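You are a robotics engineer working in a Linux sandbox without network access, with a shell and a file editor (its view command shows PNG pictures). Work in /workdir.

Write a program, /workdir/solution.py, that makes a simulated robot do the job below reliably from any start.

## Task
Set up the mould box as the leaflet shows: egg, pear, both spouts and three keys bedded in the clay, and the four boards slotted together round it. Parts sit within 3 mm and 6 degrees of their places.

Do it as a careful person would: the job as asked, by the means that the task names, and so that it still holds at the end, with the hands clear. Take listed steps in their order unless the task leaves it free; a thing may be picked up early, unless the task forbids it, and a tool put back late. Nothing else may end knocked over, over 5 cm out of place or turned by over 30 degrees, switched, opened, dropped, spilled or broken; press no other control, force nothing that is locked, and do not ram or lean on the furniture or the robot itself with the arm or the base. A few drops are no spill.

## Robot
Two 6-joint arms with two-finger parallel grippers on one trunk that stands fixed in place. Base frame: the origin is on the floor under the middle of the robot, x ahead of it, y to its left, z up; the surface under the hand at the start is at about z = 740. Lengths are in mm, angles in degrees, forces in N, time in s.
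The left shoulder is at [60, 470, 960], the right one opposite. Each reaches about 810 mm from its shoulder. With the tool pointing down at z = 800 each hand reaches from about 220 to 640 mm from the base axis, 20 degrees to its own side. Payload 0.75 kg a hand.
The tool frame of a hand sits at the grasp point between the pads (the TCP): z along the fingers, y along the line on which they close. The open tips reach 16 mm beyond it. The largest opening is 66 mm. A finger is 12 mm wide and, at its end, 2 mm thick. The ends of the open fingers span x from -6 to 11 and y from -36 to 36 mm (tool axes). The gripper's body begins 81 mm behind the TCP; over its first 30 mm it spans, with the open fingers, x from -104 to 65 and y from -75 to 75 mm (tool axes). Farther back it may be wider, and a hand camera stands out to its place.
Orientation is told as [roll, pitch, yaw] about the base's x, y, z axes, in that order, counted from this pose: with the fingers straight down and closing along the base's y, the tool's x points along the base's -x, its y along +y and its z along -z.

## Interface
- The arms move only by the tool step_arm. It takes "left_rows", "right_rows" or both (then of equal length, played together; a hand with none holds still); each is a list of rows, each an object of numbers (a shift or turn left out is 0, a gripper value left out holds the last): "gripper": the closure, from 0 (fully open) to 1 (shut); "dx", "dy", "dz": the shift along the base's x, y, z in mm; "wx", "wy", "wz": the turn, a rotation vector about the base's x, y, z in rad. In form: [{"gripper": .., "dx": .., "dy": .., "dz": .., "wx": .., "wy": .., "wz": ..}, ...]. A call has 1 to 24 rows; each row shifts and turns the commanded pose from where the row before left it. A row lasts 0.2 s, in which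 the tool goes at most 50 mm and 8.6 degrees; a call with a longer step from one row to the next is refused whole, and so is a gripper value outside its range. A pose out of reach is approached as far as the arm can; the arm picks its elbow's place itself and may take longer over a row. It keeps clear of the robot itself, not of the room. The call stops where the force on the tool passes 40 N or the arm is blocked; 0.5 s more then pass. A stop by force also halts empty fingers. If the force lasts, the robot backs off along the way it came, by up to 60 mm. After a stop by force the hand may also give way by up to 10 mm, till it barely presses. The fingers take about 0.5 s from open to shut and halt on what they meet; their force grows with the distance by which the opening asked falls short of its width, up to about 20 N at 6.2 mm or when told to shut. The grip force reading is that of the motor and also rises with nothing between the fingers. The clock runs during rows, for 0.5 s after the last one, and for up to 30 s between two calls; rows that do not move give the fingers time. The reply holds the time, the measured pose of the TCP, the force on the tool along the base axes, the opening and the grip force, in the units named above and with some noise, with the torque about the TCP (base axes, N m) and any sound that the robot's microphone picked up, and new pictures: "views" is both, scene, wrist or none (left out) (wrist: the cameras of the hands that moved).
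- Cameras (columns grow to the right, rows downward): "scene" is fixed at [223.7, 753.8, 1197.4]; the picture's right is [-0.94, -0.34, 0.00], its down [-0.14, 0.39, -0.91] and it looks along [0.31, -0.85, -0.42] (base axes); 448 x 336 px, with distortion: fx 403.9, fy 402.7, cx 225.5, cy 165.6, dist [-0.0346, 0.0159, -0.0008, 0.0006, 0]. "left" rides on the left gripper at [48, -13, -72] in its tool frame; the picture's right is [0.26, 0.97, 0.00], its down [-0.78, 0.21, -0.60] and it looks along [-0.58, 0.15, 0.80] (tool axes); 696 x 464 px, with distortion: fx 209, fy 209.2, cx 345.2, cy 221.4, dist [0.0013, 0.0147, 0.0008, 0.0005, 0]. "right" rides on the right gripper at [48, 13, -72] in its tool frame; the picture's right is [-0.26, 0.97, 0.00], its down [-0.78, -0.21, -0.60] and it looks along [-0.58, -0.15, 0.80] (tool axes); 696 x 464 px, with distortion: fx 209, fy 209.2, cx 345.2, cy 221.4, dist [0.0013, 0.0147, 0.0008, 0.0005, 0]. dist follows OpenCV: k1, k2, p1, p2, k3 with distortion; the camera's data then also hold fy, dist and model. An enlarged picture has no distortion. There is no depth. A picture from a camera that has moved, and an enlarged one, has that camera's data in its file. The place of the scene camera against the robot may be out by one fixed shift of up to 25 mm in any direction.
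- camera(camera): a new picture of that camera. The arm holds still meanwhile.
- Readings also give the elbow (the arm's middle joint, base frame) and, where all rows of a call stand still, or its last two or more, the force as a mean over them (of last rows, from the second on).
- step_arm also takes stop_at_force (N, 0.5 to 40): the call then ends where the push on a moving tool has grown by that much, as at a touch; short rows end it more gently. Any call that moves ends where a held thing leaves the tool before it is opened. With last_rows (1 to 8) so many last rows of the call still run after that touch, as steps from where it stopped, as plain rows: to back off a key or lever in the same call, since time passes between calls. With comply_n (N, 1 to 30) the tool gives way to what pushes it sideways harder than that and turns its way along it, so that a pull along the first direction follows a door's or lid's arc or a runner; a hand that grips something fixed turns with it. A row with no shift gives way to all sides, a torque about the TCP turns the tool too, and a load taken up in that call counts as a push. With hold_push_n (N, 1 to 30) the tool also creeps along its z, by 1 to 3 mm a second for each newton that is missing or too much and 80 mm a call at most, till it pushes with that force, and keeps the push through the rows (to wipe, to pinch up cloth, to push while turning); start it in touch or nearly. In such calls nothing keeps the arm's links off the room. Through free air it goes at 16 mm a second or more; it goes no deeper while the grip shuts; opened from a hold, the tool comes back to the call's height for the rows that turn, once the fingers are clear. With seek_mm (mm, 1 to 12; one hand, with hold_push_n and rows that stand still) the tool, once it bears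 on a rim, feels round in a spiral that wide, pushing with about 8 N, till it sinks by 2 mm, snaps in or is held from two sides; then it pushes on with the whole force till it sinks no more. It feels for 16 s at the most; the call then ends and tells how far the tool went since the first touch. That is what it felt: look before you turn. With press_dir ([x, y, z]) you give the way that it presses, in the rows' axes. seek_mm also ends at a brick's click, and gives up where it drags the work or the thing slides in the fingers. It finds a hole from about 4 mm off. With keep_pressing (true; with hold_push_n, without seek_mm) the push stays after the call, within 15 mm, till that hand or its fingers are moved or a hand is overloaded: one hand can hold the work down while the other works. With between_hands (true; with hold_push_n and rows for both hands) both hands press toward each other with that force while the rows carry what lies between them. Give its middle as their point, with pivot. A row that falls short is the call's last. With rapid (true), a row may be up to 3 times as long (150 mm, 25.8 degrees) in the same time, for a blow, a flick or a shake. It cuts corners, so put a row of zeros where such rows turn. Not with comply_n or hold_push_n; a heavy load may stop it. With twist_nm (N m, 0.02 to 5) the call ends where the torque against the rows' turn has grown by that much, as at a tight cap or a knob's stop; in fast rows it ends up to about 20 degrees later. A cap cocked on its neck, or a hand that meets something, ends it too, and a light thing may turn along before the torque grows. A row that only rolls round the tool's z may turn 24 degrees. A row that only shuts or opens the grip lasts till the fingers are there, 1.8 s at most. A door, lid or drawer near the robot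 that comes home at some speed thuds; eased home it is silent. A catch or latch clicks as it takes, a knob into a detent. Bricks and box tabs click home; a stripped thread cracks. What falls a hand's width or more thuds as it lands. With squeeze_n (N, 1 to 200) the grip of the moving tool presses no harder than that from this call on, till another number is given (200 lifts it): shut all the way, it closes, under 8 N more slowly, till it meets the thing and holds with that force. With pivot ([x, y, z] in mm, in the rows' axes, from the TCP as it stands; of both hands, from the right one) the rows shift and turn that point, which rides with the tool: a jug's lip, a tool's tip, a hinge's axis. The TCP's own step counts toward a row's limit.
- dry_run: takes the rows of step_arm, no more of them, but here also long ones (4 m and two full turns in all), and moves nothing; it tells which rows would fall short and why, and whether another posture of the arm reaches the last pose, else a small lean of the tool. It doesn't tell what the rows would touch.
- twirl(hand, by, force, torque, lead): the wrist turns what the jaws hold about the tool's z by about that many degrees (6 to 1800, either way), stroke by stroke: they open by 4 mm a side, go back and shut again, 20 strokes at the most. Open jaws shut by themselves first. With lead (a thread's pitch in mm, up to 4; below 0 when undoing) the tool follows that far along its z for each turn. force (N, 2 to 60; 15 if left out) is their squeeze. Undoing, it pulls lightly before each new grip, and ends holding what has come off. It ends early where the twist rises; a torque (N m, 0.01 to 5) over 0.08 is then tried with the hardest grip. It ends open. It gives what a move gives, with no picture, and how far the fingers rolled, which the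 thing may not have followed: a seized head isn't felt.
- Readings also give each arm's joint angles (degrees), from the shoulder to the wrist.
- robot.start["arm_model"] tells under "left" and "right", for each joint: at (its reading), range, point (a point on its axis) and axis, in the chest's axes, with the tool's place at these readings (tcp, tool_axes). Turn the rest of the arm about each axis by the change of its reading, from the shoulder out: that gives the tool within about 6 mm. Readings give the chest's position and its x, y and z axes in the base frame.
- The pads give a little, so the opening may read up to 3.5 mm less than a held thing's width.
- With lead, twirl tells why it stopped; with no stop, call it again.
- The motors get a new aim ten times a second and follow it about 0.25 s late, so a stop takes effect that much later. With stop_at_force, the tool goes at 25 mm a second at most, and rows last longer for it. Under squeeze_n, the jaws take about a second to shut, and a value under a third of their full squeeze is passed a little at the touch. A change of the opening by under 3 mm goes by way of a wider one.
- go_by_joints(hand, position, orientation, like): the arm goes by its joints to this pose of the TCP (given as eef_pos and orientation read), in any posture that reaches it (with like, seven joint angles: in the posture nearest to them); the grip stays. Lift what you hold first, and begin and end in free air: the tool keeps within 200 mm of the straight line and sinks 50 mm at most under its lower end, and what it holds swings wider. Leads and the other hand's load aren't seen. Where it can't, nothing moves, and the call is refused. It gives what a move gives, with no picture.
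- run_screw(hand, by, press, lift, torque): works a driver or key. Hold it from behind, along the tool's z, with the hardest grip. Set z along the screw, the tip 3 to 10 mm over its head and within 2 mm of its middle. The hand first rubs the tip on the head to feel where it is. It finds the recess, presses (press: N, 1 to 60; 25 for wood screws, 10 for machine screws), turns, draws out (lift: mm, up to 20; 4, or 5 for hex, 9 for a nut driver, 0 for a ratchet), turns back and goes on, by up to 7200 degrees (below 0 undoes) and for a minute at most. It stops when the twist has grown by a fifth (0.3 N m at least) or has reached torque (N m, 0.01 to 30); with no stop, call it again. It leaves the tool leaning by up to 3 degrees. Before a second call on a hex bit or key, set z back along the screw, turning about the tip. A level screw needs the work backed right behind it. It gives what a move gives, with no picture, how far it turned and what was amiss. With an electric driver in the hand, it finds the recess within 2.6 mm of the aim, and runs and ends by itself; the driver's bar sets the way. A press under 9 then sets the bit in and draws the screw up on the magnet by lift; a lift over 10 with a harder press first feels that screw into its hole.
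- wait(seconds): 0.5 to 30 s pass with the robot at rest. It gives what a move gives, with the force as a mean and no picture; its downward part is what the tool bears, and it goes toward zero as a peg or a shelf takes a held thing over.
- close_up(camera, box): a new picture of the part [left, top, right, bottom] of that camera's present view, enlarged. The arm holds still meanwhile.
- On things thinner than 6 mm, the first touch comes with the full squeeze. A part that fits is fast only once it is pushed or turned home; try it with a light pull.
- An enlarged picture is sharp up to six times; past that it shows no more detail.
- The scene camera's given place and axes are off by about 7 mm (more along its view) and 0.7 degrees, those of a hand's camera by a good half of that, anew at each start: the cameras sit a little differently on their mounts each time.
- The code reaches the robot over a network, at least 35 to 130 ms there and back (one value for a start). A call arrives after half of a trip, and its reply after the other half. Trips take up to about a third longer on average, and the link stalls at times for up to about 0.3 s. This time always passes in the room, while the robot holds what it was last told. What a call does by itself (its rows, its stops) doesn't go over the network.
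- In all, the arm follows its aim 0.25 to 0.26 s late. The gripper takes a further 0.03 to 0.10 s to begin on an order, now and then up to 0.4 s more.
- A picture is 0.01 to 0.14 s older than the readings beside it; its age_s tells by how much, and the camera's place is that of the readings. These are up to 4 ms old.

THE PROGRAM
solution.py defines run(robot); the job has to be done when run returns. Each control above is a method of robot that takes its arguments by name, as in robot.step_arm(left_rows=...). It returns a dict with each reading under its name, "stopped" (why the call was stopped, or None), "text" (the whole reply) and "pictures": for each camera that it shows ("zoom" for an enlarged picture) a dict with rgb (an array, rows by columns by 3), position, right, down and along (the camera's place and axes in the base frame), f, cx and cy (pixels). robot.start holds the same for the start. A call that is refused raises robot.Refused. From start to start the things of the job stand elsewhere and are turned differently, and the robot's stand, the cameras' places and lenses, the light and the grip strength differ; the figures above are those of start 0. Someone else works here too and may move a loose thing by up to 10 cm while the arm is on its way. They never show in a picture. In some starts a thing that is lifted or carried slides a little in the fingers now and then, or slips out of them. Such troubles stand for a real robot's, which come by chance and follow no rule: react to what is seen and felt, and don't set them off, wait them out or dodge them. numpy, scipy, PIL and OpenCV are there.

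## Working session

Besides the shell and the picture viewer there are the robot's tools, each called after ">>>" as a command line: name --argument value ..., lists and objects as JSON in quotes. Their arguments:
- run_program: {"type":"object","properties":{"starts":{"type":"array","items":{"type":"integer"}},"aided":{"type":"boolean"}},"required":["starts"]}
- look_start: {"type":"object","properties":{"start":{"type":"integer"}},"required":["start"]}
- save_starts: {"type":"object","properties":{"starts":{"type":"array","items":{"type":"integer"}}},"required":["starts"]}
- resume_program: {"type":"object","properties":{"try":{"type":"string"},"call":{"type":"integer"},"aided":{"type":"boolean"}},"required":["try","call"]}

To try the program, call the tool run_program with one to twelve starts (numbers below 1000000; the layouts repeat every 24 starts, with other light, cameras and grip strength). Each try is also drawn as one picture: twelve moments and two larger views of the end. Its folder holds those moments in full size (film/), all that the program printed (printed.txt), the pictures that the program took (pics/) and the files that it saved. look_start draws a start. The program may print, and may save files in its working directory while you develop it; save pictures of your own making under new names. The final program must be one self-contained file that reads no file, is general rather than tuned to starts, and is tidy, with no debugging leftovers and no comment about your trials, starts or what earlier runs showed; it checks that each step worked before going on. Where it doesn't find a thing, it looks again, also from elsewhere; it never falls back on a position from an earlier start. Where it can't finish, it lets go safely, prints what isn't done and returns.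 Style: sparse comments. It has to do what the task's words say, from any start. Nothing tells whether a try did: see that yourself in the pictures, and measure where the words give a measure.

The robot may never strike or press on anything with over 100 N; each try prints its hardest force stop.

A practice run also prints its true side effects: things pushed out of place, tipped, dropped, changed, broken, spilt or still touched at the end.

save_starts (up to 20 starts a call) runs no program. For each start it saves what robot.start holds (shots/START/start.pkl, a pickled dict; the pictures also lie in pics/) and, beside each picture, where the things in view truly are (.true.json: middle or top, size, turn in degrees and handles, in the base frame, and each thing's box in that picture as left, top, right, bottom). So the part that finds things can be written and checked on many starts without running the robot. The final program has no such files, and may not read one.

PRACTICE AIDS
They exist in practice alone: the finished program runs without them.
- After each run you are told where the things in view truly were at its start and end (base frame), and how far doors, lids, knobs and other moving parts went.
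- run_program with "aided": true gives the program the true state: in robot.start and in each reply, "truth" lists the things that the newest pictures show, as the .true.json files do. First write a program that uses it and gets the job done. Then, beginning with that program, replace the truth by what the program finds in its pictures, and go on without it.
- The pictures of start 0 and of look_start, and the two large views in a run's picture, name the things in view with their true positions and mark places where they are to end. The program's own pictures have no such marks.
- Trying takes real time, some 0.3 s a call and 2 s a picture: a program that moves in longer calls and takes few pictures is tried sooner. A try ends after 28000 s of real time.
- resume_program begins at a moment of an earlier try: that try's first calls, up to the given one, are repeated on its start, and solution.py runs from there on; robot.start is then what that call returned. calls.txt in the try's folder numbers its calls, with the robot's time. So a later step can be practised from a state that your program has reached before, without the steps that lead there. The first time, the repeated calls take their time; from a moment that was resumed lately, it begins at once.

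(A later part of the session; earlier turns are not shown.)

```bash
cd /workdir/dev; cat p9_job.py harness.py x_all.py build.py lib.py
```

```text
# --------------------------------------------------------------------- the job

REGRASP = 5.0
# The way down into a place: (outward, up) from it, first the hover and then each stage.
DESCENT = {"key": [(0, 16), (0, 4), (0, 0)],
           "long": [(1.5, 52), (1.5, 26), (-1.6, 19), (-1.2, 9), (-0.3, -2)],
           "short": [(0.6, 88), (0.6, 44), (0.6, 32), (0.8, 21), (0.3, -2)]}


def misplacement(thing, place):
    """How far a thing is from its place, in shift and in turn."""
    pose = nearest_turn(thing.kind, thing.pose, place)
    return norm(pose[:3, 3] - place[:3, 3]), norm(rotvec(pose[:3, :3] @ place[:3, :3].T))


class Job(World):

    # Planning

    def spots(self, kind):
        """Poses on free table in which a thing can be left for a new grip."""
        free = self.free.copy()
        for shape, pose in self.bodies():
            free &= shape.distance(apply(inv(pose), np.dstack([GRID, np.full(free.shape, TABLE + 10)]))) > 6
        room = cv2.distanceTransform(np.uint8(free), cv2.DIST_L2, 5) * CELL
        poses = []
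        for wanted in ((330, 0), (400, -220), (400, 220)):
            for height, rise in RESTS[kind]:
                for toward in np.arange(0, 180, 30) if kind in BOARDS else [0] if rise > 1 else np.arange(0, 360, 30):
                    along = rot(Z * toward * DEG)[:2, 0] / CELL
                    offsets = np.linspace(-90, 90, 7) if kind in BOARDS else [0]
                    least = np.min([np.roll(room, np.round(along * d).astype(int), (0, 1)) for d in offsets], 0)
                    cost = norm(GRID - wanted) + 1e4 * (least < (22 if kind in BOARDS else PARTS[kind].size + 22))
                    if cost.min() < 200:
                        at = np.r_[GRID[np.unravel_index(cost.argmin(), cost.shape)], TABLE + height]
                        poses.append(resting(at, toward * DEG, rise))
        return poses

    def stations(self, index, aside):
        """Where a thing may go next, its place first: the poses, each grasp's cost there, and the cost from there on."""
        kind, place = PLACES[index]
        bodies = self.bodies(self.occupant(index))
        poses = [self.mould.pose @ place] + (self.spots(kind) if aside else [])
        table = np.array([np.concatenate([rate_grasps(arm.hand, kind, pose, bodies, True)[0] for arm in self.arms]) for pose in poses])
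        legs = (table[:, None] + table).min(-1) + REGRASP
        onward = np.r_[0, legs[1:, 0]]
        onward[1:] = (legs + onward)[1:].min(1)
        return poses, table, onward

    def occupant(self, index):
        return next((thing for thing in self.things if thing.place == index), None)

    def plan(self, index):
        """The hand, the thing and the tool's frame to take it with, and the stations for its way."""
        kind = PLACES[index][0]
        things = [self.occupant(index)] if self.occupant(index) else [t for t in self.things if t.kind == kind and t.place is None]
        if not things:
            raise Trouble(f"no {kind} was found")
        picks = [[rate_grasps(arm.hand, kind, thing.pose, self.bodies(thing), False) for arm in self.arms] for thing in things]
        costs, frames = (np.array([np.concatenate([rated[k] for rated in pick]) for pick in picks]) for k in (0, 1))
        for aside in (False, True):
            stations = _, table, onward = self.stations(index, aside)
            total = costs + (table + onward[:, None]).min(0)
            if total.min() < REGRASP + 4:
                break
        if not np.isfinite(total.min()):
            raise Trouble(f"no way to bring the {kind} to its place")
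        which, grasp = np.unravel_index(total.argmin(), total.shape)
        self.planned = total.min()
        return self.arms[2 * grasp // total.shape[1]], things[which], frames[which, grasp], stations

    def delivery(self, arm, poses, onward):
        """For the grip as it is: the best station's number, the thing's turn there and how much higher to let go."""
        kind = arm.held.kind
        frames = np.array(poses)[:, None] @ turns(kind, 4) @ arm.grasp
        cost, raised = rate(arm.hand, kind, frames, self.bodies(), True)
        cost = cost + onward[:, None] + 0.15 * abs(inverse(arm.hand, frames)[0] - arm.goal).max(-1)
        station, turn = np.unravel_index(cost.argmin(), cost.shape)
        return cost.min(), station, turns(kind, 4)[turn], raised[station, turn]

    # Handling

    def check_grip(self, arm):
        width = PINCH[arm.held.kind][1]
        if not 0.6 * width - 1 < arm.gap < 1.2 * width + 4:
            raise Trouble(f"the {arm.held.kind} is not in the hand")

    def pick(self, arm, thing, T):
        kind, grasp = thing.kind, inv(thing.pose) @ T
        self.go(arm, backed(T, 60), PINCH[kind][1] + (24 if kind in BOARDS else 14))
        self.refit(arm, thing)
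        if stride(thing.pose @ grasp, T, 15, 12 * DEG) > 1:
            raise Trouble(f"the {kind} has moved")
        T = thing.pose @ grasp
        arm.move(backed(T, 42))
        arm.arrive(backed(T, 30), T[:3, 2], 2.0)
        arm.move(T, step=5)
        grasp = inv(thing.pose) @ arm.pose
        middle = inv(grasp) @ np.r_[grasp[:3, 3] * [kind in BOARDS, 0, 1], 1]
        arm.grip(0, 4)
        arm.held, arm.grasp, thing.place = thing, grasp @ frame(middle[1] * Y), None
        self.check_grip(arm)
        arm.move(lifted(arm.pose, 30), step=4)
        self.check_grip(arm)
        self.fit_held(arm, [arm.look() if kind in BOARDS else arm.look_at(apply(arm.pose, 10 * Z), thing.shape.size + 10)])

    def release(self, arm):
        thing = arm.held
        thing.pose, arm.held = arm.pose @ inv(arm.grasp), None
        arm.grip(arm.gap + (16 if thing.kind in BOARDS else 8), 2)
        arm.move(backed(arm.pose, 12), step=3, hold=0)
        arm.move(backed(arm.target, 45), step=12, gap=OPEN)

    def lower(self, arm, stages):
        """Go down stage by stage; false if the thing meets something on the way."""
        for T in stages:
            arm.move(T, step=2.5)
            self.lag = arm.pose[2, 3] - T[2, 3]
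            if self.lag > 4.5:
                return False
        return True

    def set_aside(self, arm, pose, raised):
        standing = abs(pose[2, 2]) > 0.9
        self.go(arm, lifted(pose @ arm.grasp, 25))
        self.check_grip(arm)
        self.fit_held(arm, [arm.look()])
        T = lifted(pose @ arm.grasp, -1.5 if standing else max(raised, 1))
        arm.arrive(lifted(T, 14), -Z, 2.0, 2)
        self.lower(arm, [T])
        self.release(arm)

    def aim_for(self, index, mould):
        """A place's pose; for a short board, that of the slots as they stand."""
        kind, place = PLACES[index]
        if kind == "short":
            side = np.sign(place[0, 3])
            poses = [inv(self.mould.pose) @ t.pose for t in self.things if t.kind == "long" and t.place is not None]
            ends = [apply(pose, (side * np.sign(pose[0, 0]) * SHORT_AT, 0, 20)) for pose in poses]
            if len(ends) == 2:
                ends = [np.r_[side * max(side * x, SHORT_AT - 0.3), y, place[2, 3]] for x, y, _ in ends]
                place = frame(np.mean(ends, 0), rot(Z * wrap(heading(ends[1] - ends[0]) - np.pi / 2, np.pi)) @ ACROSS)
        return mould @ place

    def insert(self, arm, index, turn, raised):
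        thing, (kind, place) = arm.held, PLACES[index]
        way = DESCENT.get(kind, [(0, raised + 10), (0, raised)])
        outward = self.mould.pose[:3, :3] @ unit(place[:3, 3] * [1, 1, 0])

        def tools(mould):
            T = self.aim_for(index, mould) @ turn @ arm.grasp
            return [shifted(T, out * outward + up * Z) for out, up in way]

        self.go(arm, lifted(tools(self.mould.pose)[0], 0 if kind == "short" else 8))
        failures, settled = 0, False
        for _ in range(12):
            self.check_grip(arm)
            view = arm.look()
            mould = self.sight_mould(view)
            if kind in PARTS and not settled:
                view = arm.look_at(apply(arm.pose, 10 * Z), thing.shape.size + 10)
            self.fit_held(arm, [view] + self.from_aside(mould))
            hover, *stages = tools(mould)
            miss = (arm.pose @ inv(arm.grasp))[:3, 3] - (hover @ inv(arm.grasp))[:3, 3]
            self.miss = miss, stride(arm.pose, hover, np.inf, DEG)
            if not settled or norm(miss[:2]) > 1.2 or abs(miss[2]) > 2.5 or stride(arm.pose, hover, np.inf, 2.5 * DEG) > 1:
                arm.arrive(hover, -Z, 0.6, 4)
                settled = True
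            elif self.lower(arm, stages):
                self.release(arm)
                thing.place = index
                return
            else:
                arm.move(hover, step=4)
                failures, settled = failures + 1, False
                if failures == 3:
                    break
        raise Trouble(f"the {kind} doesn't go into its place")

    def inspect(self, arm, thing):
        """Measure a thing that has been put in its place."""
        view = arm.look()
        mould = self.sight_mould(view)
        guess = nearest_turn(thing.kind, mould @ PLACES[thing.place][1], thing.pose)
        if thing.kind in PARTS:
            view = arm.look_at(guess[:3, 3], thing.shape.size + 15)
        views, move = [view] + self.from_aside(mould), mould @ inv(self.mould.pose)
        others = [(shape, move @ pose) for shape, pose in self.bodies(thing)]
        if thing.kind in PARTS:
            others = [(MOULD, lifted(mould, -1) )] + [body for body in others if body[0] is not MOULD]
        sigma = [2, 2, 2, 0.05, 0.05, 1e-3] if thing.kind in PARTS else [2, 1, 2, 0.02, 0.015, 0.01]
        fit = best_fit(views, thing.shape, [guess, lifted(guess, 5), thing.pose], sigma, 6, others, enough=0.85)
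        thing.pose = inv(move) @ fit.pose
        shift, turn = misplacement(thing, self.mould.pose @ PLACES[thing.place][1])
        self.verdict = fit, views
        return fit.support > 0.5 and shift < 2.7 and turn < 5.5 * DEG

    def fill(self, index):
        for attempt in range(8):
            try:
                arm, thing, T, (poses, _, onward) = self.plan(index)
                self.pick(arm, thing, T)
                cost, station, turn, raised = self.delivery(arm, poses, onward)
                if not np.isfinite(cost):
                    poses, _, onward = self.stations(index, True)
                    cost, station, turn, raised = self.delivery(arm, poses, onward)
                if station:
                    self.set_aside(arm, poses[station] @ turn, raised)
                else:
                    self.insert(arm, index, turn, raised)
                    self.inspect(arm, thing)
                    return True
            except Trouble as trouble:
                print(trouble); log("TROUBLE", trouble)
                if any(arm.held for arm in self.arms):
                    raise
                if any(map(self.lacking, STOCK)):
                    self.take_stock()


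# ======================= development only
import pickle, os, io, time as _time
np.set_printoptions(precision=1, suppress=True, linewidth=200)
LOG = open("log.txt", "w", buffering=1)
class Counting:
    def __init__(s, robot): s.r, s.n, s.t, s.start, s.Refused, s.last = robot, 0, 0., robot.start, robot.Refused, robot.start; s.pics = 0
    def __getattr__(s, name):
        f = getattr(s.r, name)
        def call(**k):
            s.n += 1
            r = f(**k); s.t = r.get("time_s", s.t) or s.t; s.last = r; s.pics += len(r.get("pictures") or {})
            return r
        return call
ROBOT = None
def log(*a):
    print("%3d %5.0f" % (ROBOT.n, ROBOT.t), *[("%.2f" % v if isinstance(v, (float, np.floating)) else v) for v in a], file=LOG)
def six(T): return as_six(T) / [1, 1, 1, DEG, DEG, DEG]
def overlay(name, P, fits, text=""):
    im = P.rgb[..., ::-1].clip(0, 255).astype("u1").copy()
    for f in fits:
        if f is not None and hasattr(f, "detail"):
            for uv, g in zip(P.project(f.detail[0]), f.detail[1]):
                if abs(uv).max() < 3000: cv2.circle(im, (int(uv[0] * 4), int(uv[1] * 4)), 5, (255, 60, 0) if g > .2 else (0, 0, 255), -1, cv2.LINE_AA, 2)
    t = "%d %s %s" % (ROBOT.n, name, text + " ".join("%.2f" % f.support for f in fits if f is not None))
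    cv2.putText(im, t, (5, 24), 0, .8, (0, 0, 0), 4); cv2.putText(im, t, (5, 24), 0, .8, (0, 255, 255), 2)
    cv2.imwrite("o%03d_%s.jpg" % (ROBOT.n, name), im, [cv2.IMWRITE_JPEG_QUALITY, 80])
def spy(cls, name, after):
    f = getattr(cls, name)
    def g(self, *a, **k):
        r = f(self, *a, **k); after(self, r, *a, **k); return r
    setattr(cls, name, g)
def _s(self, r, view, *a, **k):
    if r: overlay("mould", view, [r]); log("mould", view.arm.hand if hasattr(view, "arm") else "scene", r.support, r.seen, six(inv(self.mould.pose @ CLAY_MIDDLE) @ r.pose @ CLAY_MIDDLE))
spy(World, "fit_mould", _s)
def _s(self, r, view, *a, **k): overlay("rack", view, [r]); log("rack", r.support, six(r.pose))
spy(World, "fit_rack", _s)
def _s(self, r, arm): log("mount", arm.hand, six(arm.mount @ inv(arm.given)))
spy(World, "find_fingers", _s)
def _s(self, r): log("calibrated", six(self.mould.pose), *[(a.offsets / DEG, six(a.extra)) for a in self.arms])
spy(World, "study_mould", _s)
_fr = fit_resting
def fit_resting(view, kind, *a):
    r = _fr(view, kind, *a); overlay(kind, view, [r]); log("part", kind, r.support, r.seen, r.pose[:3, 3], heading(r.pose[:3, 2]) / DEG, np.arcsin(r.pose[2, 2].clip(-1, 1)) / DEG); return r
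MOVES = []
def _s(self, r, path, **k): MOVES.append((ROBOT.n, self.hand, self.aim, self.q, self.goal, self.way, self.trim, self.force, self.moment))
spy(Arm, "follow", _s)
def _s(self, r, T, onward, *a):
    ms = [m for m in MOVES[-4:] if np.allclose(m[4], self.goal)]
    log("arrive", r, *[self.frame_at(m[3])[:3, 3] - T[:3, 3] for m in ms], "way", self.way, "trim", np.round(self.trim / DEG, 2).tolist())
spy(Arm, "arrive", _s)
def _s(self, r, arm, views):
    for i, v in enumerate(views): overlay("held%d" % i, v, [r])
    one = Fit(views[:1], arm.held.shape, r.pose, [2, 2, 2, .05, .05, .05], 3, self.bodies())
    G = inv(arm.grasp); log("held", arm.held.kind, len(views), r.support, r.seen, "gap", arm.gap, "at", G[:3, 3], "axis", np.round(G[:3, 2], 3).tolist(), "shift", r.shift / [1, 1, 1, DEG, DEG, DEG], "one", one.pose[:3, 3] - r.pose[:3, 3], angle(one.pose[:3, 2], r.pose[:3, 2]) / DEG)
    keep("held", arm.held.kind, views, r.pose, self)
spy(World, "fit_held", _s)
KEPT = []
def keep(what, kind, views, pose, w):
    KEPT.append((what, kind, ROBOT.n, [(cv2.imencode(".png", v.rgb.clip(0, 255).astype("u1"))[1], v.focal, v.centre, v.pose, v.cast, getattr(v, "gap", None), getattr(v, "tool", None), [(a.pose, round(a.gap)) for a in w.arms]) for v in views], pose, w.mould.pose, [(t.kind, t.pose, t.place) for t in w.things]))
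def _s(self, r, arm, thing): log("refit", thing.kind, thing.pose[:3, 3])
spy(World, "refit", _s)
def tool(T): return "at %s lean %.0f to %.0f camx %.0f" % (T[:3, 3], np.arccos(-T[2, 2]) / DEG, heading(T[:3, 2]) / DEG, heading(T[:3, 0]) / DEG)
def _s(self, r, index): log("=== plan", index, r[1].kind, r[0].hand, "cost", self.planned, len(r[3][0]), tool(r[2]))
spy(Job, "plan", _s)
def _s(self, r, arm, poses, onward): log("delivery", r[0], "station", r[1], "raised", r[3], tool(poses[r[1]] @ r[2] @ arm.grasp))
spy(Job, "delivery", _s)
def _s(self, r, arm, stages):
    ms = MOVES[-len(stages):]
    log("lower", r, "miss", getattr(self, "miss", None), *[(arm.frame_at(m[3])[:3, 3] - arm.frame_at(m[4])[:3, 3]) for m in ms], "F", arm.force)
spy(Job, "lower", _s)
def _s(self, r, arm, thing):
    fit, views = self.verdict
    for i, v in enumerate(views): overlay("set%d" % i, v, [fit])
    P = self.mould.pose @ PLACES[thing.place][1]; M = self.mould.pose[:3, :3]
    t = "set %s %s %.2f off %s turn %.1f" % (thing.kind, r, fit.support, M.T @ (thing.pose[:3, 3] - P[:3, 3]), misplacement(thing, P)[1] / DEG)
    log(t, len(views)); keep("set", thing.kind, views, fit.pose, self)
spy(Job, "inspect", _s)
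class Pk(pickle.Pickler):
    def persistent_id(s, o):
        if o is ROBOT: return "ROBOT"
        if isinstance(o, (Faceted, Turned)):
            for k, v in [*SHAPES.items(), ("stand", SPOUT_STAND), ("platform", PLATFORM[0])]:
                if o is v: return "shape " + k
        if isinstance(o, type) and o.__name__ in ("Job", "Arm", "Thing"): return "class " + o.__name__
class Upk(pickle.Unpickler):
    def persistent_load(s, k):
        return ROBOT if k == "ROBOT" else globals()[k[6:]] if k[:5] == "class" else {**SHAPES, "stand": SPOUT_STAND, "platform": PLATFORM[0]}[k[6:]]
def checkpoint(job, name):
    job.verdict = None
    with open("state_%s.pkl" % name, "wb") as f: Pk(f).dump((job, ROBOT.n))
    log("checkpoint", name)
def finish():
    pickle.dump(KEPT, open("kept.pkl", "wb")); pickle.dump(MOVES, open("moves.pkl", "wb"))

def run(robot):
    global ROBOT
    ROBOT = robot = Counting(robot)
    job = Job(robot); t0 = _time.process_time()
    try:
        job.take_stock(job.calibrate())
        for index in range(len(PLACES)):
            checkpoint(job, index)
            job.fill(index)
        for arm in job.arms: job.park(arm)
        job.face(apply(job.mould.pose, 40 * Z), 280).look()
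    finally:
        print(robot.n, robot.t, robot.pics, "cpu", round(_time.process_time() - t0)); finish()
import sys
PARTS='p1_math p2a_colour p2_shapes p3_fit p4_things p5_plan p6_arm p7_find p8_world p9_job'.split()
import os
s=''.join(open(f'/workdir/dev/{p}.py').read() for p in PARTS if os.path.exists(f'/workdir/dev/{p}.py'))
if len(sys.argv)>1:
    s+=''.join(open(f'/workdir/dev/{p}.py').read() for p in ['harness']+sys.argv[1:])
else:
    s=''.join(l for l in s.splitlines(True) if 'self.detail' not in l)
compile(s,'solution.py','exec'); open('/workdir/solution.py','w').write(s); print(len(s.splitlines()),'lines')
import sys,pickle,os,time; sys.path+=['/workdir','/workdir/dev']
for _p in ('p1_math','p2a_colour','p2_shapes','p3_fit','p4_things','p5_plan','p6_arm','p7_find'):
    exec(compile(open(f'/workdir/dev/{_p}.py').read(),_p,'exec'))
from grid import grid
from cal import *
np.set_printoptions(precision=2,suppress=True,linewidth=170)
def camT(p): return frame(p['position'],np.c_[p['right'],p['down'],p['along']])
def pic(p,cast=None):
    T=camT(p); u,_,v=np.linalg.svd(T[:3,:3]); T[:3,:3]=u@v
    return Picture(p,T,colour_cast(p['rgb']) if cast is None else cast)
def draw(P,fits,im=None,s=1):
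    im=P.rgb[...,::-1].clip(0,255).astype('u1').copy() if im is None else im
    if s!=1: im=cv2.resize(im,None,fx=s,fy=s,interpolation=cv2.INTER_CUBIC)
    for f in fits:
        if not hasattr(f,'detail'): continue
        pts,good=f.detail[:2]
        for uv,g in zip(P.project(pts),good):
            cv2.circle(im,(int(((uv[0]+.5)*s-.5)*4),int(((uv[1]+.5)*s-.5)*4)),5,(255,60,0) if g>.2 else (0,0,255),-1,cv2.LINE_AA,2)
    return im
def rectify(P,T,z,ext,s):
    a,b=np.meshgrid(np.arange(ext[0],ext[1],1/s),np.arange(ext[3],ext[2],-1/s))
    uv=P.project(apply(T,np.stack([a,b,0*a+z],-1))).astype('f4')
    return cv2.remap(P.rgb,uv,None,cv2.INTER_CUBIC),P.inside(uv)
import glob
def survey():
    out=[]
    for d in sorted(glob.glob('/workdir/runs/014_start*')):
        s=int(d.split('start')[1]); L=pickle.load(open(d+'/log.pkl','rb')); out+=[(s,)+e for e in L[1:]]
    return out
```

```bash
cd /workdir; awk '$1>=262' runs/017_start15/log.txt | cut -c1-260 | head -80; ls runs/017_start15 | tail -40
```

```text
262   427 lower True miss (array([0.3, 0.4, 1.5]), np.float64(1.306385118955022)) [-0.2 -0.2 -0.1] [-0.  -0.   2.5] F [-7.6 -6.4  7.1]
266   431 mould right 0.87 1603.85 [-0.9 -0.3  0.2 -0.2 -0.1 -0.1]
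268   431 mould scene 0.88 1153.03 [-1.  -0.5  1.3  0.3 -0.1 -0. ]
268   431 set key False 0.85 off [0.2 0.  3.8] turn 4.3 2
268   431 checkpoint 6
268   431 TROUBLE no key was found
275   448 part key 1.00 62.74 [ 641.7 -437.   754.3] 7.58 89.76
275   448 === plan 6 key right cost 0.27 1 at [ 637.3 -439.4  767.7] lean 10 to 28 camx 28
277   453 part key 1.00 62.51 [ 641.8 -437.3  755.7] -158.77 89.86
277   453 refit key [ 641.8 -437.3  755.7]
279   457 arrive True [-1.1  1.5  1.9] way [ 1.  1. -1.  1. -1. -1.] trim [0.0, 0.0, 0.0, 0.0, 0.0, 0.0]
283   463 held key 1 0.91 58.06 gap 17.50 at [-0.2 -0.6 13.4] axis [0.154, -0.028, -0.988] shift [-2.9 -0.6 -2.3 -1.6  1.5 -1.3] one [-0.  -0.  -0.1] 1.59
283   463 delivery 0.34 station 0 raised 2.00 at [387.3 -25.2 802.3] lean 9 to 131 camx 120
287   472 mould right 0.83 908.60 [ 0.1 -1.2  0.9  0.1  0.1  0.1]
289   472 mould scene 0.81 1270.33 [-0.9 -0.3  0.2 -0.2  0.5 -0.2]
289   472 held key 2 0.92 145.64 gap 17.50 at [-1.4  0.3 15.9] axis [0.044, -0.043, -0.998] shift [-1.2  0.8  2.1 -0.6  6.3 -2.5] one [0.  0.1 0.3] 1.74
293   481 arrive False [-4.3 -0.5 -2.1] [-0.8  1.1 -0.5] [ 0.8 -0.9 -0.8] [-0.7 -0.2  0.2] way [ 1.  1.  1.  1. -1. -1.] trim [-0.34, 0.13, -0.92, -0.13, 0.27, 0.06]
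294   481 mould right 0.86 844.86 [ 0.3 -1.   1.2  0.1  0.   0.1]
295   481 mould scene 0.80 1294.31 [ 0.  -1.2  1.   0.1  0.1  0.1]
295   481 held key 2 0.90 148.69 gap 17.50 at [-0.9  0.2 15.5] axis [-0.009, -0.059, -0.998] shift [ 0.3 -0.2 -0.6 -0.9  3.1 -0. ] one [-0.   0.1  0.4] 2.76
299   491 arrive False [ 0.5 -1.1  0.2] [1.5 2.2 0.8] [0.8 0.8 2.6] [-0.9 -1.7 -2.4] way [ 1.  1.  1.  1. -1. -1.] trim [-0.19, -0.13, -0.15, -0.13, -0.24, -0.25]
300   491 mould right 0.83 811.89 [ 0.3 -0.9  1.1  0.   0.1  0.1]
301   491 mould scene 0.79 1286.23 [ 0.3 -1.   1.1  0.1  0.   0.1]
301   491 held key 2 0.90 150.40 gap 17.50 at [-0.8 -0.1 15.8] axis [0.0, -0.07, -0.998] shift [ 0.1 -0.3  0.4 -0.7 -0.5  0.9] one [ 0.  -0.6 -1.3] 2.74
305   499 arrive False [-0.4  1.3  1.9] [-0.  -0.8  0.4] [ 1.4  1.2 -0.5] [-0.6  0.6 -0.3] way [ 1.  1.  1.  1. -1. -1.] trim [-0.26, -0.06, 0.05, -0.2, 0.03, -0.4]
306   499 mould right 0.87 835.16 [ 0.5 -1.   1.1  0.1  0.1  0.1]
307   499 mould scene 0.80 1270.79 [ 0.4 -1.   1.   0.1  0.1  0.1]
307   499 held key 2 0.91 149.75 gap 17.50 at [-1.  -0.1 15.7] axis [-0.027, -0.072, -0.997] shift [-0.3  0.  -0.2 -0.1  1.5 -0.4] one [-0.   0.1  0.1] 2.03
308   502 lower False miss (array([-0.5,  0.3, -0.3]), np.float64(1.4900722547796497)) [-0.6  0.6 -0.3] [2.5 0.2 6.7] F [-3.2 -3.7  2.8]
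310   503 mould right 0.86 855.57 [ 0.6 -0.9  1.1  0.1  0.   0.1]
312   503 mould scene 0.81 1291.83 [ 0.4 -1.   1.2  0.1  0.1  0.1]
312   503 held key 2 0.92 150.67 gap 17.50 at [-1.1  0.2 15.4] axis [-0.026, -0.07, -0.997] shift [-0.   0.3 -0.3  0.1 -0.1 -0.8] one [0.1 0.1 0.2] 1.95
316   512 arrive False [ 1.4 -0.9  1.2] [-0.6 -0.4 -0.8] [-1.2 -1.1 -1.1] [0.5 1.8 2.7] way [ 1.  1.  1. -1. -1.  1.] trim [-0.36, 0.41, -0.49, 0.18, 0.32, -0.6]
317   512 mould right 0.87 828.05 [ 0.6 -1.   1.1  0.1  0.   0.1]
318   512 mould scene 0.80 1295.89 [ 0.6 -0.9  1.2  0.1 -0.   0.1]
318   512 held key 2 0.90 151.21 gap 17.50 at [-0.7  0.2 15.8] axis [-0.023, -0.078, -0.997] shift [ 0.4 -0.   0.4 -0.5 -0.1  0.1] one [-0.1 -0.6 -1.3] 1.16
322   521 arrive False [ 0.7 -0.1 -0.1] [-0.3 -0.4 -1.6] [-0.3 -1.3 -1.9] [-1.1  1.5  2. ] way [ 1.  1.  1. -1. -1. -1.] trim [-0.45, -0.0, -0.04, 0.27, -0.22, -0.38]
323   521 mould right 0.86 829.01 [ 0.4 -1.1  1.   0.1  0.   0.1]
324   521 mould scene 0.81 1306.77 [ 0.6 -1.   1.1  0.1  0.   0.1]
324   521 held key 2 0.89 151.41 gap 17.50 at [-1.1  0.3 15.8] axis [-0.014, -0.086, -0.996] shift [-0.4  0.1  0.1 -0.4 -0.5 -0. ] one [-0.  -0.3 -0.6] 2.25
325   523 arrive True [-0.3  0.  -0.3] way [ 1.  1.  1. -1. -1. -1.] trim [-0.45, -0.0, -0.04, 0.27, -0.22, -0.38]
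326   523 mould right 0.87 829.34 [ 0.4 -0.9  1.2  0.1  0.   0.1]
327   523 mould scene 0.80 1298.19 [ 0.2 -1.   1.   0.   0.   0.1]
327   523 held key 2 0.91 150.19 gap 17.50 at [-1.   0.2 15.5] axis [-0.038, -0.074, -0.997] shift [ 0.  -0.1 -0.4  0.7  1.4 -0. ] one [-0.   0.3  0.6] 1.59
329   527 lower True miss (array([-0.5,  0.1, -0.2]), np.float64(1.8052261520240735)) [-0.7  1.8  3.8] [-0.8  2.1  3.9] F [-2.2 -4.4  4.9]
333   531 mould right 0.87 1235.41 [ 1.3 -2.2  1.   0.1 -0.  -0.1]
335   531 mould scene 0.82 1258.59 [ 1.4 -2.   1.1  0.1  0.  -0.2]
335   531 set key False 0.89 off [0.2 0.  1.9] turn 8.5 2
335   531 checkpoint 7
335   531 === plan 7 long left cost 0.32 1 at [387.9 232.5 822.8] lean 14 to -94 camx -94
339   542 refit long [385.7 225.3 789.8]
342   548 arrive True [-1.7  1.4 -2.5] [ 0.1 -1.  -0.4] way [-1.  1.  1. -1. -1.  1.] trim [-0.12, -0.02, -0.59, 0.29, 0.46, -0.23]
346   553 held long 1 0.94 123.92 gap 8.40 at [-2.3  1.1 33.1] axis [0.244, 0.009, -0.97] shift [ 0.4  1.3 -1.5  0.3 -0.3  0.4] one [-0.2  0.  -0. ] 0.23
346   553 delivery 0.28 station 0 raised 0.00 at [367.6 -18.  830.7] lean 14 to -93 camx -90
348   558 mould left 0.78 1129.13 [ 1.1 -1.9  1.6  0.3 -0.4 -0.2]
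349   558 mould scene 0.78 1254.98 [ 0.5 -2.2  1.4  0.2  0.  -0.2]
349   558 held long 2 0.86 284.09 gap 8.40 at [-2.9  1.3 30.7] axis [0.219, -0.003, -0.976] shift [ -1.1  -0.   -2.5  -0.7 -24.3  -0.1] one [-0.2 -0.  -1. ] 0.74
353   567 arrive False [-1.5  1.1 -4.4] [-0.4 -0.8 -0.1] [ 0.7  0.5 -0. ] [ 0.1  0.6 -0.1] way [-1.  1.  1. -1. -1.  1.] trim [0.08, -0.03, -0.8, -0.18, 0.54, 0.19]
354   567 mould left 0.86 877.69 [ 0.6 -1.8  1.7  0.6 -0.3 -0.2]
355   567 mould scene 0.81 1230.78 [ 1.3 -2.   1.5  0.3 -0.4 -0.2]
355   567 held long 2 0.71 398.46 gap 8.40 at [-1.8  1.7 32.4] axis [0.244, -0.009, -0.97] shift [ 1.6  0.3  1.9 -0.2 -1.5 -0.4] one [ 1.8 -0.   0.1] 3.33
356   570 lower False miss (array([-0.1, -0.2, -2.1]), np.float64(2.078860887630967)) [-0.4 -0.8 -0.1] [ 0.7  0.5 -0. ] [ 0.1  0.6 -0.1] [ 0.7 -3.4  9.5] F [ 0.5 -1.6 11.4]
358   572 mould left 0.90 801.14 [ 1.1 -2.3  1.8  0.6 -0.3 -0.2]
359   572 mould scene 0.83 1230.94 [ 0.6 -1.8  1.7  0.6 -0.3 -0.2]
359   572 held long 2 0.69 373.32 gap 8.40 at [-1.8  2.  32.9] axis [0.255, -0.019, -0.967] shift [ 0.1  0.   0.6 -0.4 -0.7 -0.7] one [ 0.  -0.1  2.5] 6.71
363   581 arrive False [-0.5  0.5 -0.5] [ 0.6 -0.3 -0.3] [-0.6  0.1  0.5] [ 0.2  0.  -2. ] way [ 1.  1.  1. -1. -1.  1.] trim [-0.04, -0.22, -0.92, 0.22, 0.58, -0.34]
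364   581 mould left 0.91 906.92 [ 1.  -1.8  1.1  0.2 -0.7 -0.1]
365   581 mould scene 0.81 1227.70 [ 1.1 -2.3  1.8  0.6 -0.3 -0.2]
365   581 held long 2 0.89 372.52 gap 8.40 at [-1.5  2.1 33. ] axis [0.272, -0.012, -0.962] shift [ 0.7  0.3  0.2  0.2 -1.   0.6] one [ 0.4 -0.   0.1] 0.92
366   585 lower False miss (array([ 0.5,  0. , -0.8]), np.float64(0.9975936293010311)) [ 0.6 -0.3 -0.3] [-0.6  0.1  0.5] [ 0.2  0.  -2. ] [ 1.6 -2.5 10. ] F [ 0.1 -0.4  9.2]
368   587 mould left 0.93 818.41 [ 0.7 -1.6  1.9  0.3 -0.6 -0.2]
369   587 mould scene 0.84 1180.83 [ 1.2 -1.9  1.   0.2 -0.7 -0.1]
369   587 held long 2 0.60 375.95 gap 8.40 at [-1.8  2.5 33.8] axis [0.272, -0.022, -0.962] shift [-0.3  0.2  0.9 -0.5  0.  -0.1] one [ 1.8 -0.   1.3] 2.98
373   596 arrive False [-0.8  0.4  1.4] [-0.  -1.   1.3] [-1.4  0.2 -1.2] [1.  0.9 1.5] way [ 1.  1.  1. -1. -1.  1.] trim [0.11, 0.24, -1.13, -0.02, 0.39, -0.15]
374   596 mould left 0.93 918.96 [ 0.7 -2.4 -0.7 -0.2 -0.4 -0.1]
375   596 mould scene 0.81 1239.77 [ 0.6 -1.5  1.9  0.3 -0.6 -0.2]
375   596 held long 2 0.85 379.68 gap 8.40 at [-1.3  2.2 34.3] axis [0.297, -0.008, -0.955] shift [ 1.1  0.1  0.6  0.8 -1.5  0.1] one [ 0.3 -0.   1.1] 1.33
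378   603 arrive True [-0.3 -0.4 -1.5] [ 1.8 -0.1  1.6] [-0.3 -0.2 -1.1] way [ 1.  1.  1. -1. -1.  1.] trim [-0.06, 0.04, -0.8, 0.24, 0.34, -0.21]
379   603 mould left 0.90 850.10 [ 1.1 -2.   1.2  0.4 -0.4 -0.2]
380   603 mould scene 0.84 1175.78 [ 0.5 -2.4 -0.6 -0.2 -0.4 -0. ]
o346_held0.jpg
o348_mould.jpg
o349_held0.jpg
o349_held1.jpg
o349_mould.jpg
o354_mould.jpg
o355_held0.jpg
o355_held1.jpg
o355_mould.jpg
o358_mould.jpg
o359_held0.jpg
o359_held1.jpg
o359_mould.jpg
o364_mould.jpg
o365_held0.jpg
o365_held1.jpg
o365_mould.jpg
o368_mould.jpg
o369_held0.jpg
o369_held1.jpg
o369_mould.jpg
o374_mould.jpg
o375_held0.jpg
o375_held1.jpg
o375_mould.jpg
o379_mould.jpg
o380_held0.jpg
o380_held1.jpg
o380_mould.jpg
pics
printed.txt
solution.py
state_0.pkl
state_1.pkl
state_2.pkl
state_3.pkl
state_4.pkl
state_5.pkl
state_6.pkl
state_7.pkl
```

```bash
cd /workdir; tail -22 runs/017_start7/log.txt | cut -c1-260; ls runs/017_start7 | grep '^o1[2-9]'
```

```text
125   223 lower True miss (array([0.1, 0.5, 2. ]), np.float64(0.5578837694822824)) [-0.2 -0.1 -1. ] F [-0.2  0.9  1.7]
129   227 mould right 0.90 1210.76 [-0.6 -1.1  0.6  0.3  0.  -0.1]
131   227 mould scene 0.81 1396.42 [-0.1 -1.4  1.1 -0.1  0.2 -0.1]
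131   227 set spout False 0.56 off [-0.6 10.8 -1.4] turn 1.7 2
131   227 checkpoint 3
131   227 === plan 3 spout right cost 2.36 1 at [ 439.7 -343.1  788.1] lean 4 to 100 camx -180
133   231 part spout 1.00 115.60 [ 437.2 -344.   776.5] 0.71 0.11
133   231 refit spout [ 437.2 -344.   776.5]
136   237 arrive True [-1.2 -2.2 -1.8] [-0.1  0.5  0.1] way [ 1.  1.  1.  1. -1. -1.] trim [0.2, -0.14, -0.19, 0.16, -0.04, -0.01]
140   243 held spout 1 0.66 91.26 gap 21.00 at [ 3.5  0.5 12.7] axis [-1.0, -0.005, -0.021] shift [ 0.7  0.5 -0.4 -0.  10.1  0.2] one [ 0.1 -0.  -0. ] 0.46
140   243 delivery 1.33 station 0 raised 6.00 at [ 511.6 -139.5  798.6] lean 3 to 117 camx 180
142   247 mould right 0.78 801.85 [-1.2 -0.5  0.6  0.3 -0.2  0.1]
144   247 mould scene 0.81 1298.92 [-0.1 -1.2  0.7  0.2 -0.  -0. ]
144   247 held spout 2 0.82 174.89 gap 21.00 at [ 2.7  0.3 13.7] axis [-1.0, -0.009, -0.022] shift [-0.8 -0.3  1.  -0.  -0.   0.2] one [-0.6  0.2  1.1] 0.44
147   254 arrive True [-0.3 -2.4 -0.8] [-0.2  1.1 -0.1] [-0.3 -0.3  0.6] way [ 1.  1.  1.  1. -1. -1.] trim [0.06, 0.14, -0.45, 0.05, 0.22, 0.08]
148   254 mould right 0.94 625.59 [-1.2 -0.4  0.2  0.4 -0.3  0.2]
149   254 mould scene 0.80 1326.81 [-1.  -0.6  0.7  0.2 -0.2  0.1]
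149   254 held spout 2 0.60 169.56 gap 21.00 at [ 1.8 -1.3 11.2] axis [-0.986, -0.142, -0.083] shift [-0.8 -1.6 -2.5  0.8 -3.5  7.7] one [ 1.5 -0.2 -4.9] 8.03
150   257 arrive True [ 0.3 -0.3  0.4] way [ 1.  1.  1.  1. -1. -1.] trim [0.06, 0.14, -0.45, 0.05, 0.22, 0.08]
151   257 mould right 0.90 609.49 [-1.3 -0.2  0.6  0.3 -0.2  0.1]
152   257 mould scene 0.82 1263.67 [-1.2 -0.5  0.2  0.4 -0.2  0.1]
152   257 TROUBLE the spout doesn't show in the hand
o123_mould.jpg
o124_held0.jpg
o124_held1.jpg
o124_mould.jpg
o129_mould.jpg
o131_mould.jpg
o131_set0.jpg
o131_set1.jpg
o133_spout.jpg
o140_held0.jpg
o142_mould.jpg
o144_held0.jpg
o144_held1.jpg
o144_mould.jpg
o148_mould.jpg
o149_held0.jpg
o149_held1.jpg
o149_mould.jpg
o151_mould.jpg
o152_mould.jpg
```

```bash
cd /workdir; cat grid.py; D=runs/017_start7; python3 grid.py 3 0.8 $D/o124_held0.jpg $D/o124_held1.jpg $D/o131_set0.jpg $D/o144_held0.jpg $D/o149_held0.jpg $D/o149_held1.jpg; cp v/a.png v/b.png; D=runs/017_start15;  python3 grid.py 3 0.8 $D/o335_set0.jpg $D/o335_set1.jpg $D/o349_held0.jpg $D/o355_held0.jpg $D/o355_held1.jpg $D/o380_held1.jpg
```

```text
import cv2,numpy as np,sys
def grid(files,cols,out,scale=1.0,label=True):
    ims=[cv2.imread(f) if isinstance(f,str) else f for f in files]
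    if scale!=1: ims=[cv2.resize(i,None,fx=scale,fy=scale,interpolation=cv2.INTER_CUBIC if scale>1 else cv2.INTER_AREA) for i in ims]
    h=max(i.shape[0] for i in ims); w=max(i.shape[1] for i in ims)
    rows=(len(ims)+cols-1)//cols
    g=np.zeros((rows*h,cols*w,3),np.uint8)
    for k,i in enumerate(ims):
        y,x=(k//cols)*h,(k%cols)*w
        g[y:y+i.shape[0],x:x+i.shape[1]]=i
        if label and isinstance(files[k],str): cv2.putText(g,files[k].split('/')[-1][:-4],(x+3,y+14),0,0.5,(0,255,255),1)
    cv2.imwrite(out,g)
if __name__=='__main__':
    grid(sys.argv[3:],int(sys.argv[1]),'v/a.png',float(sys.argv[2]))
```

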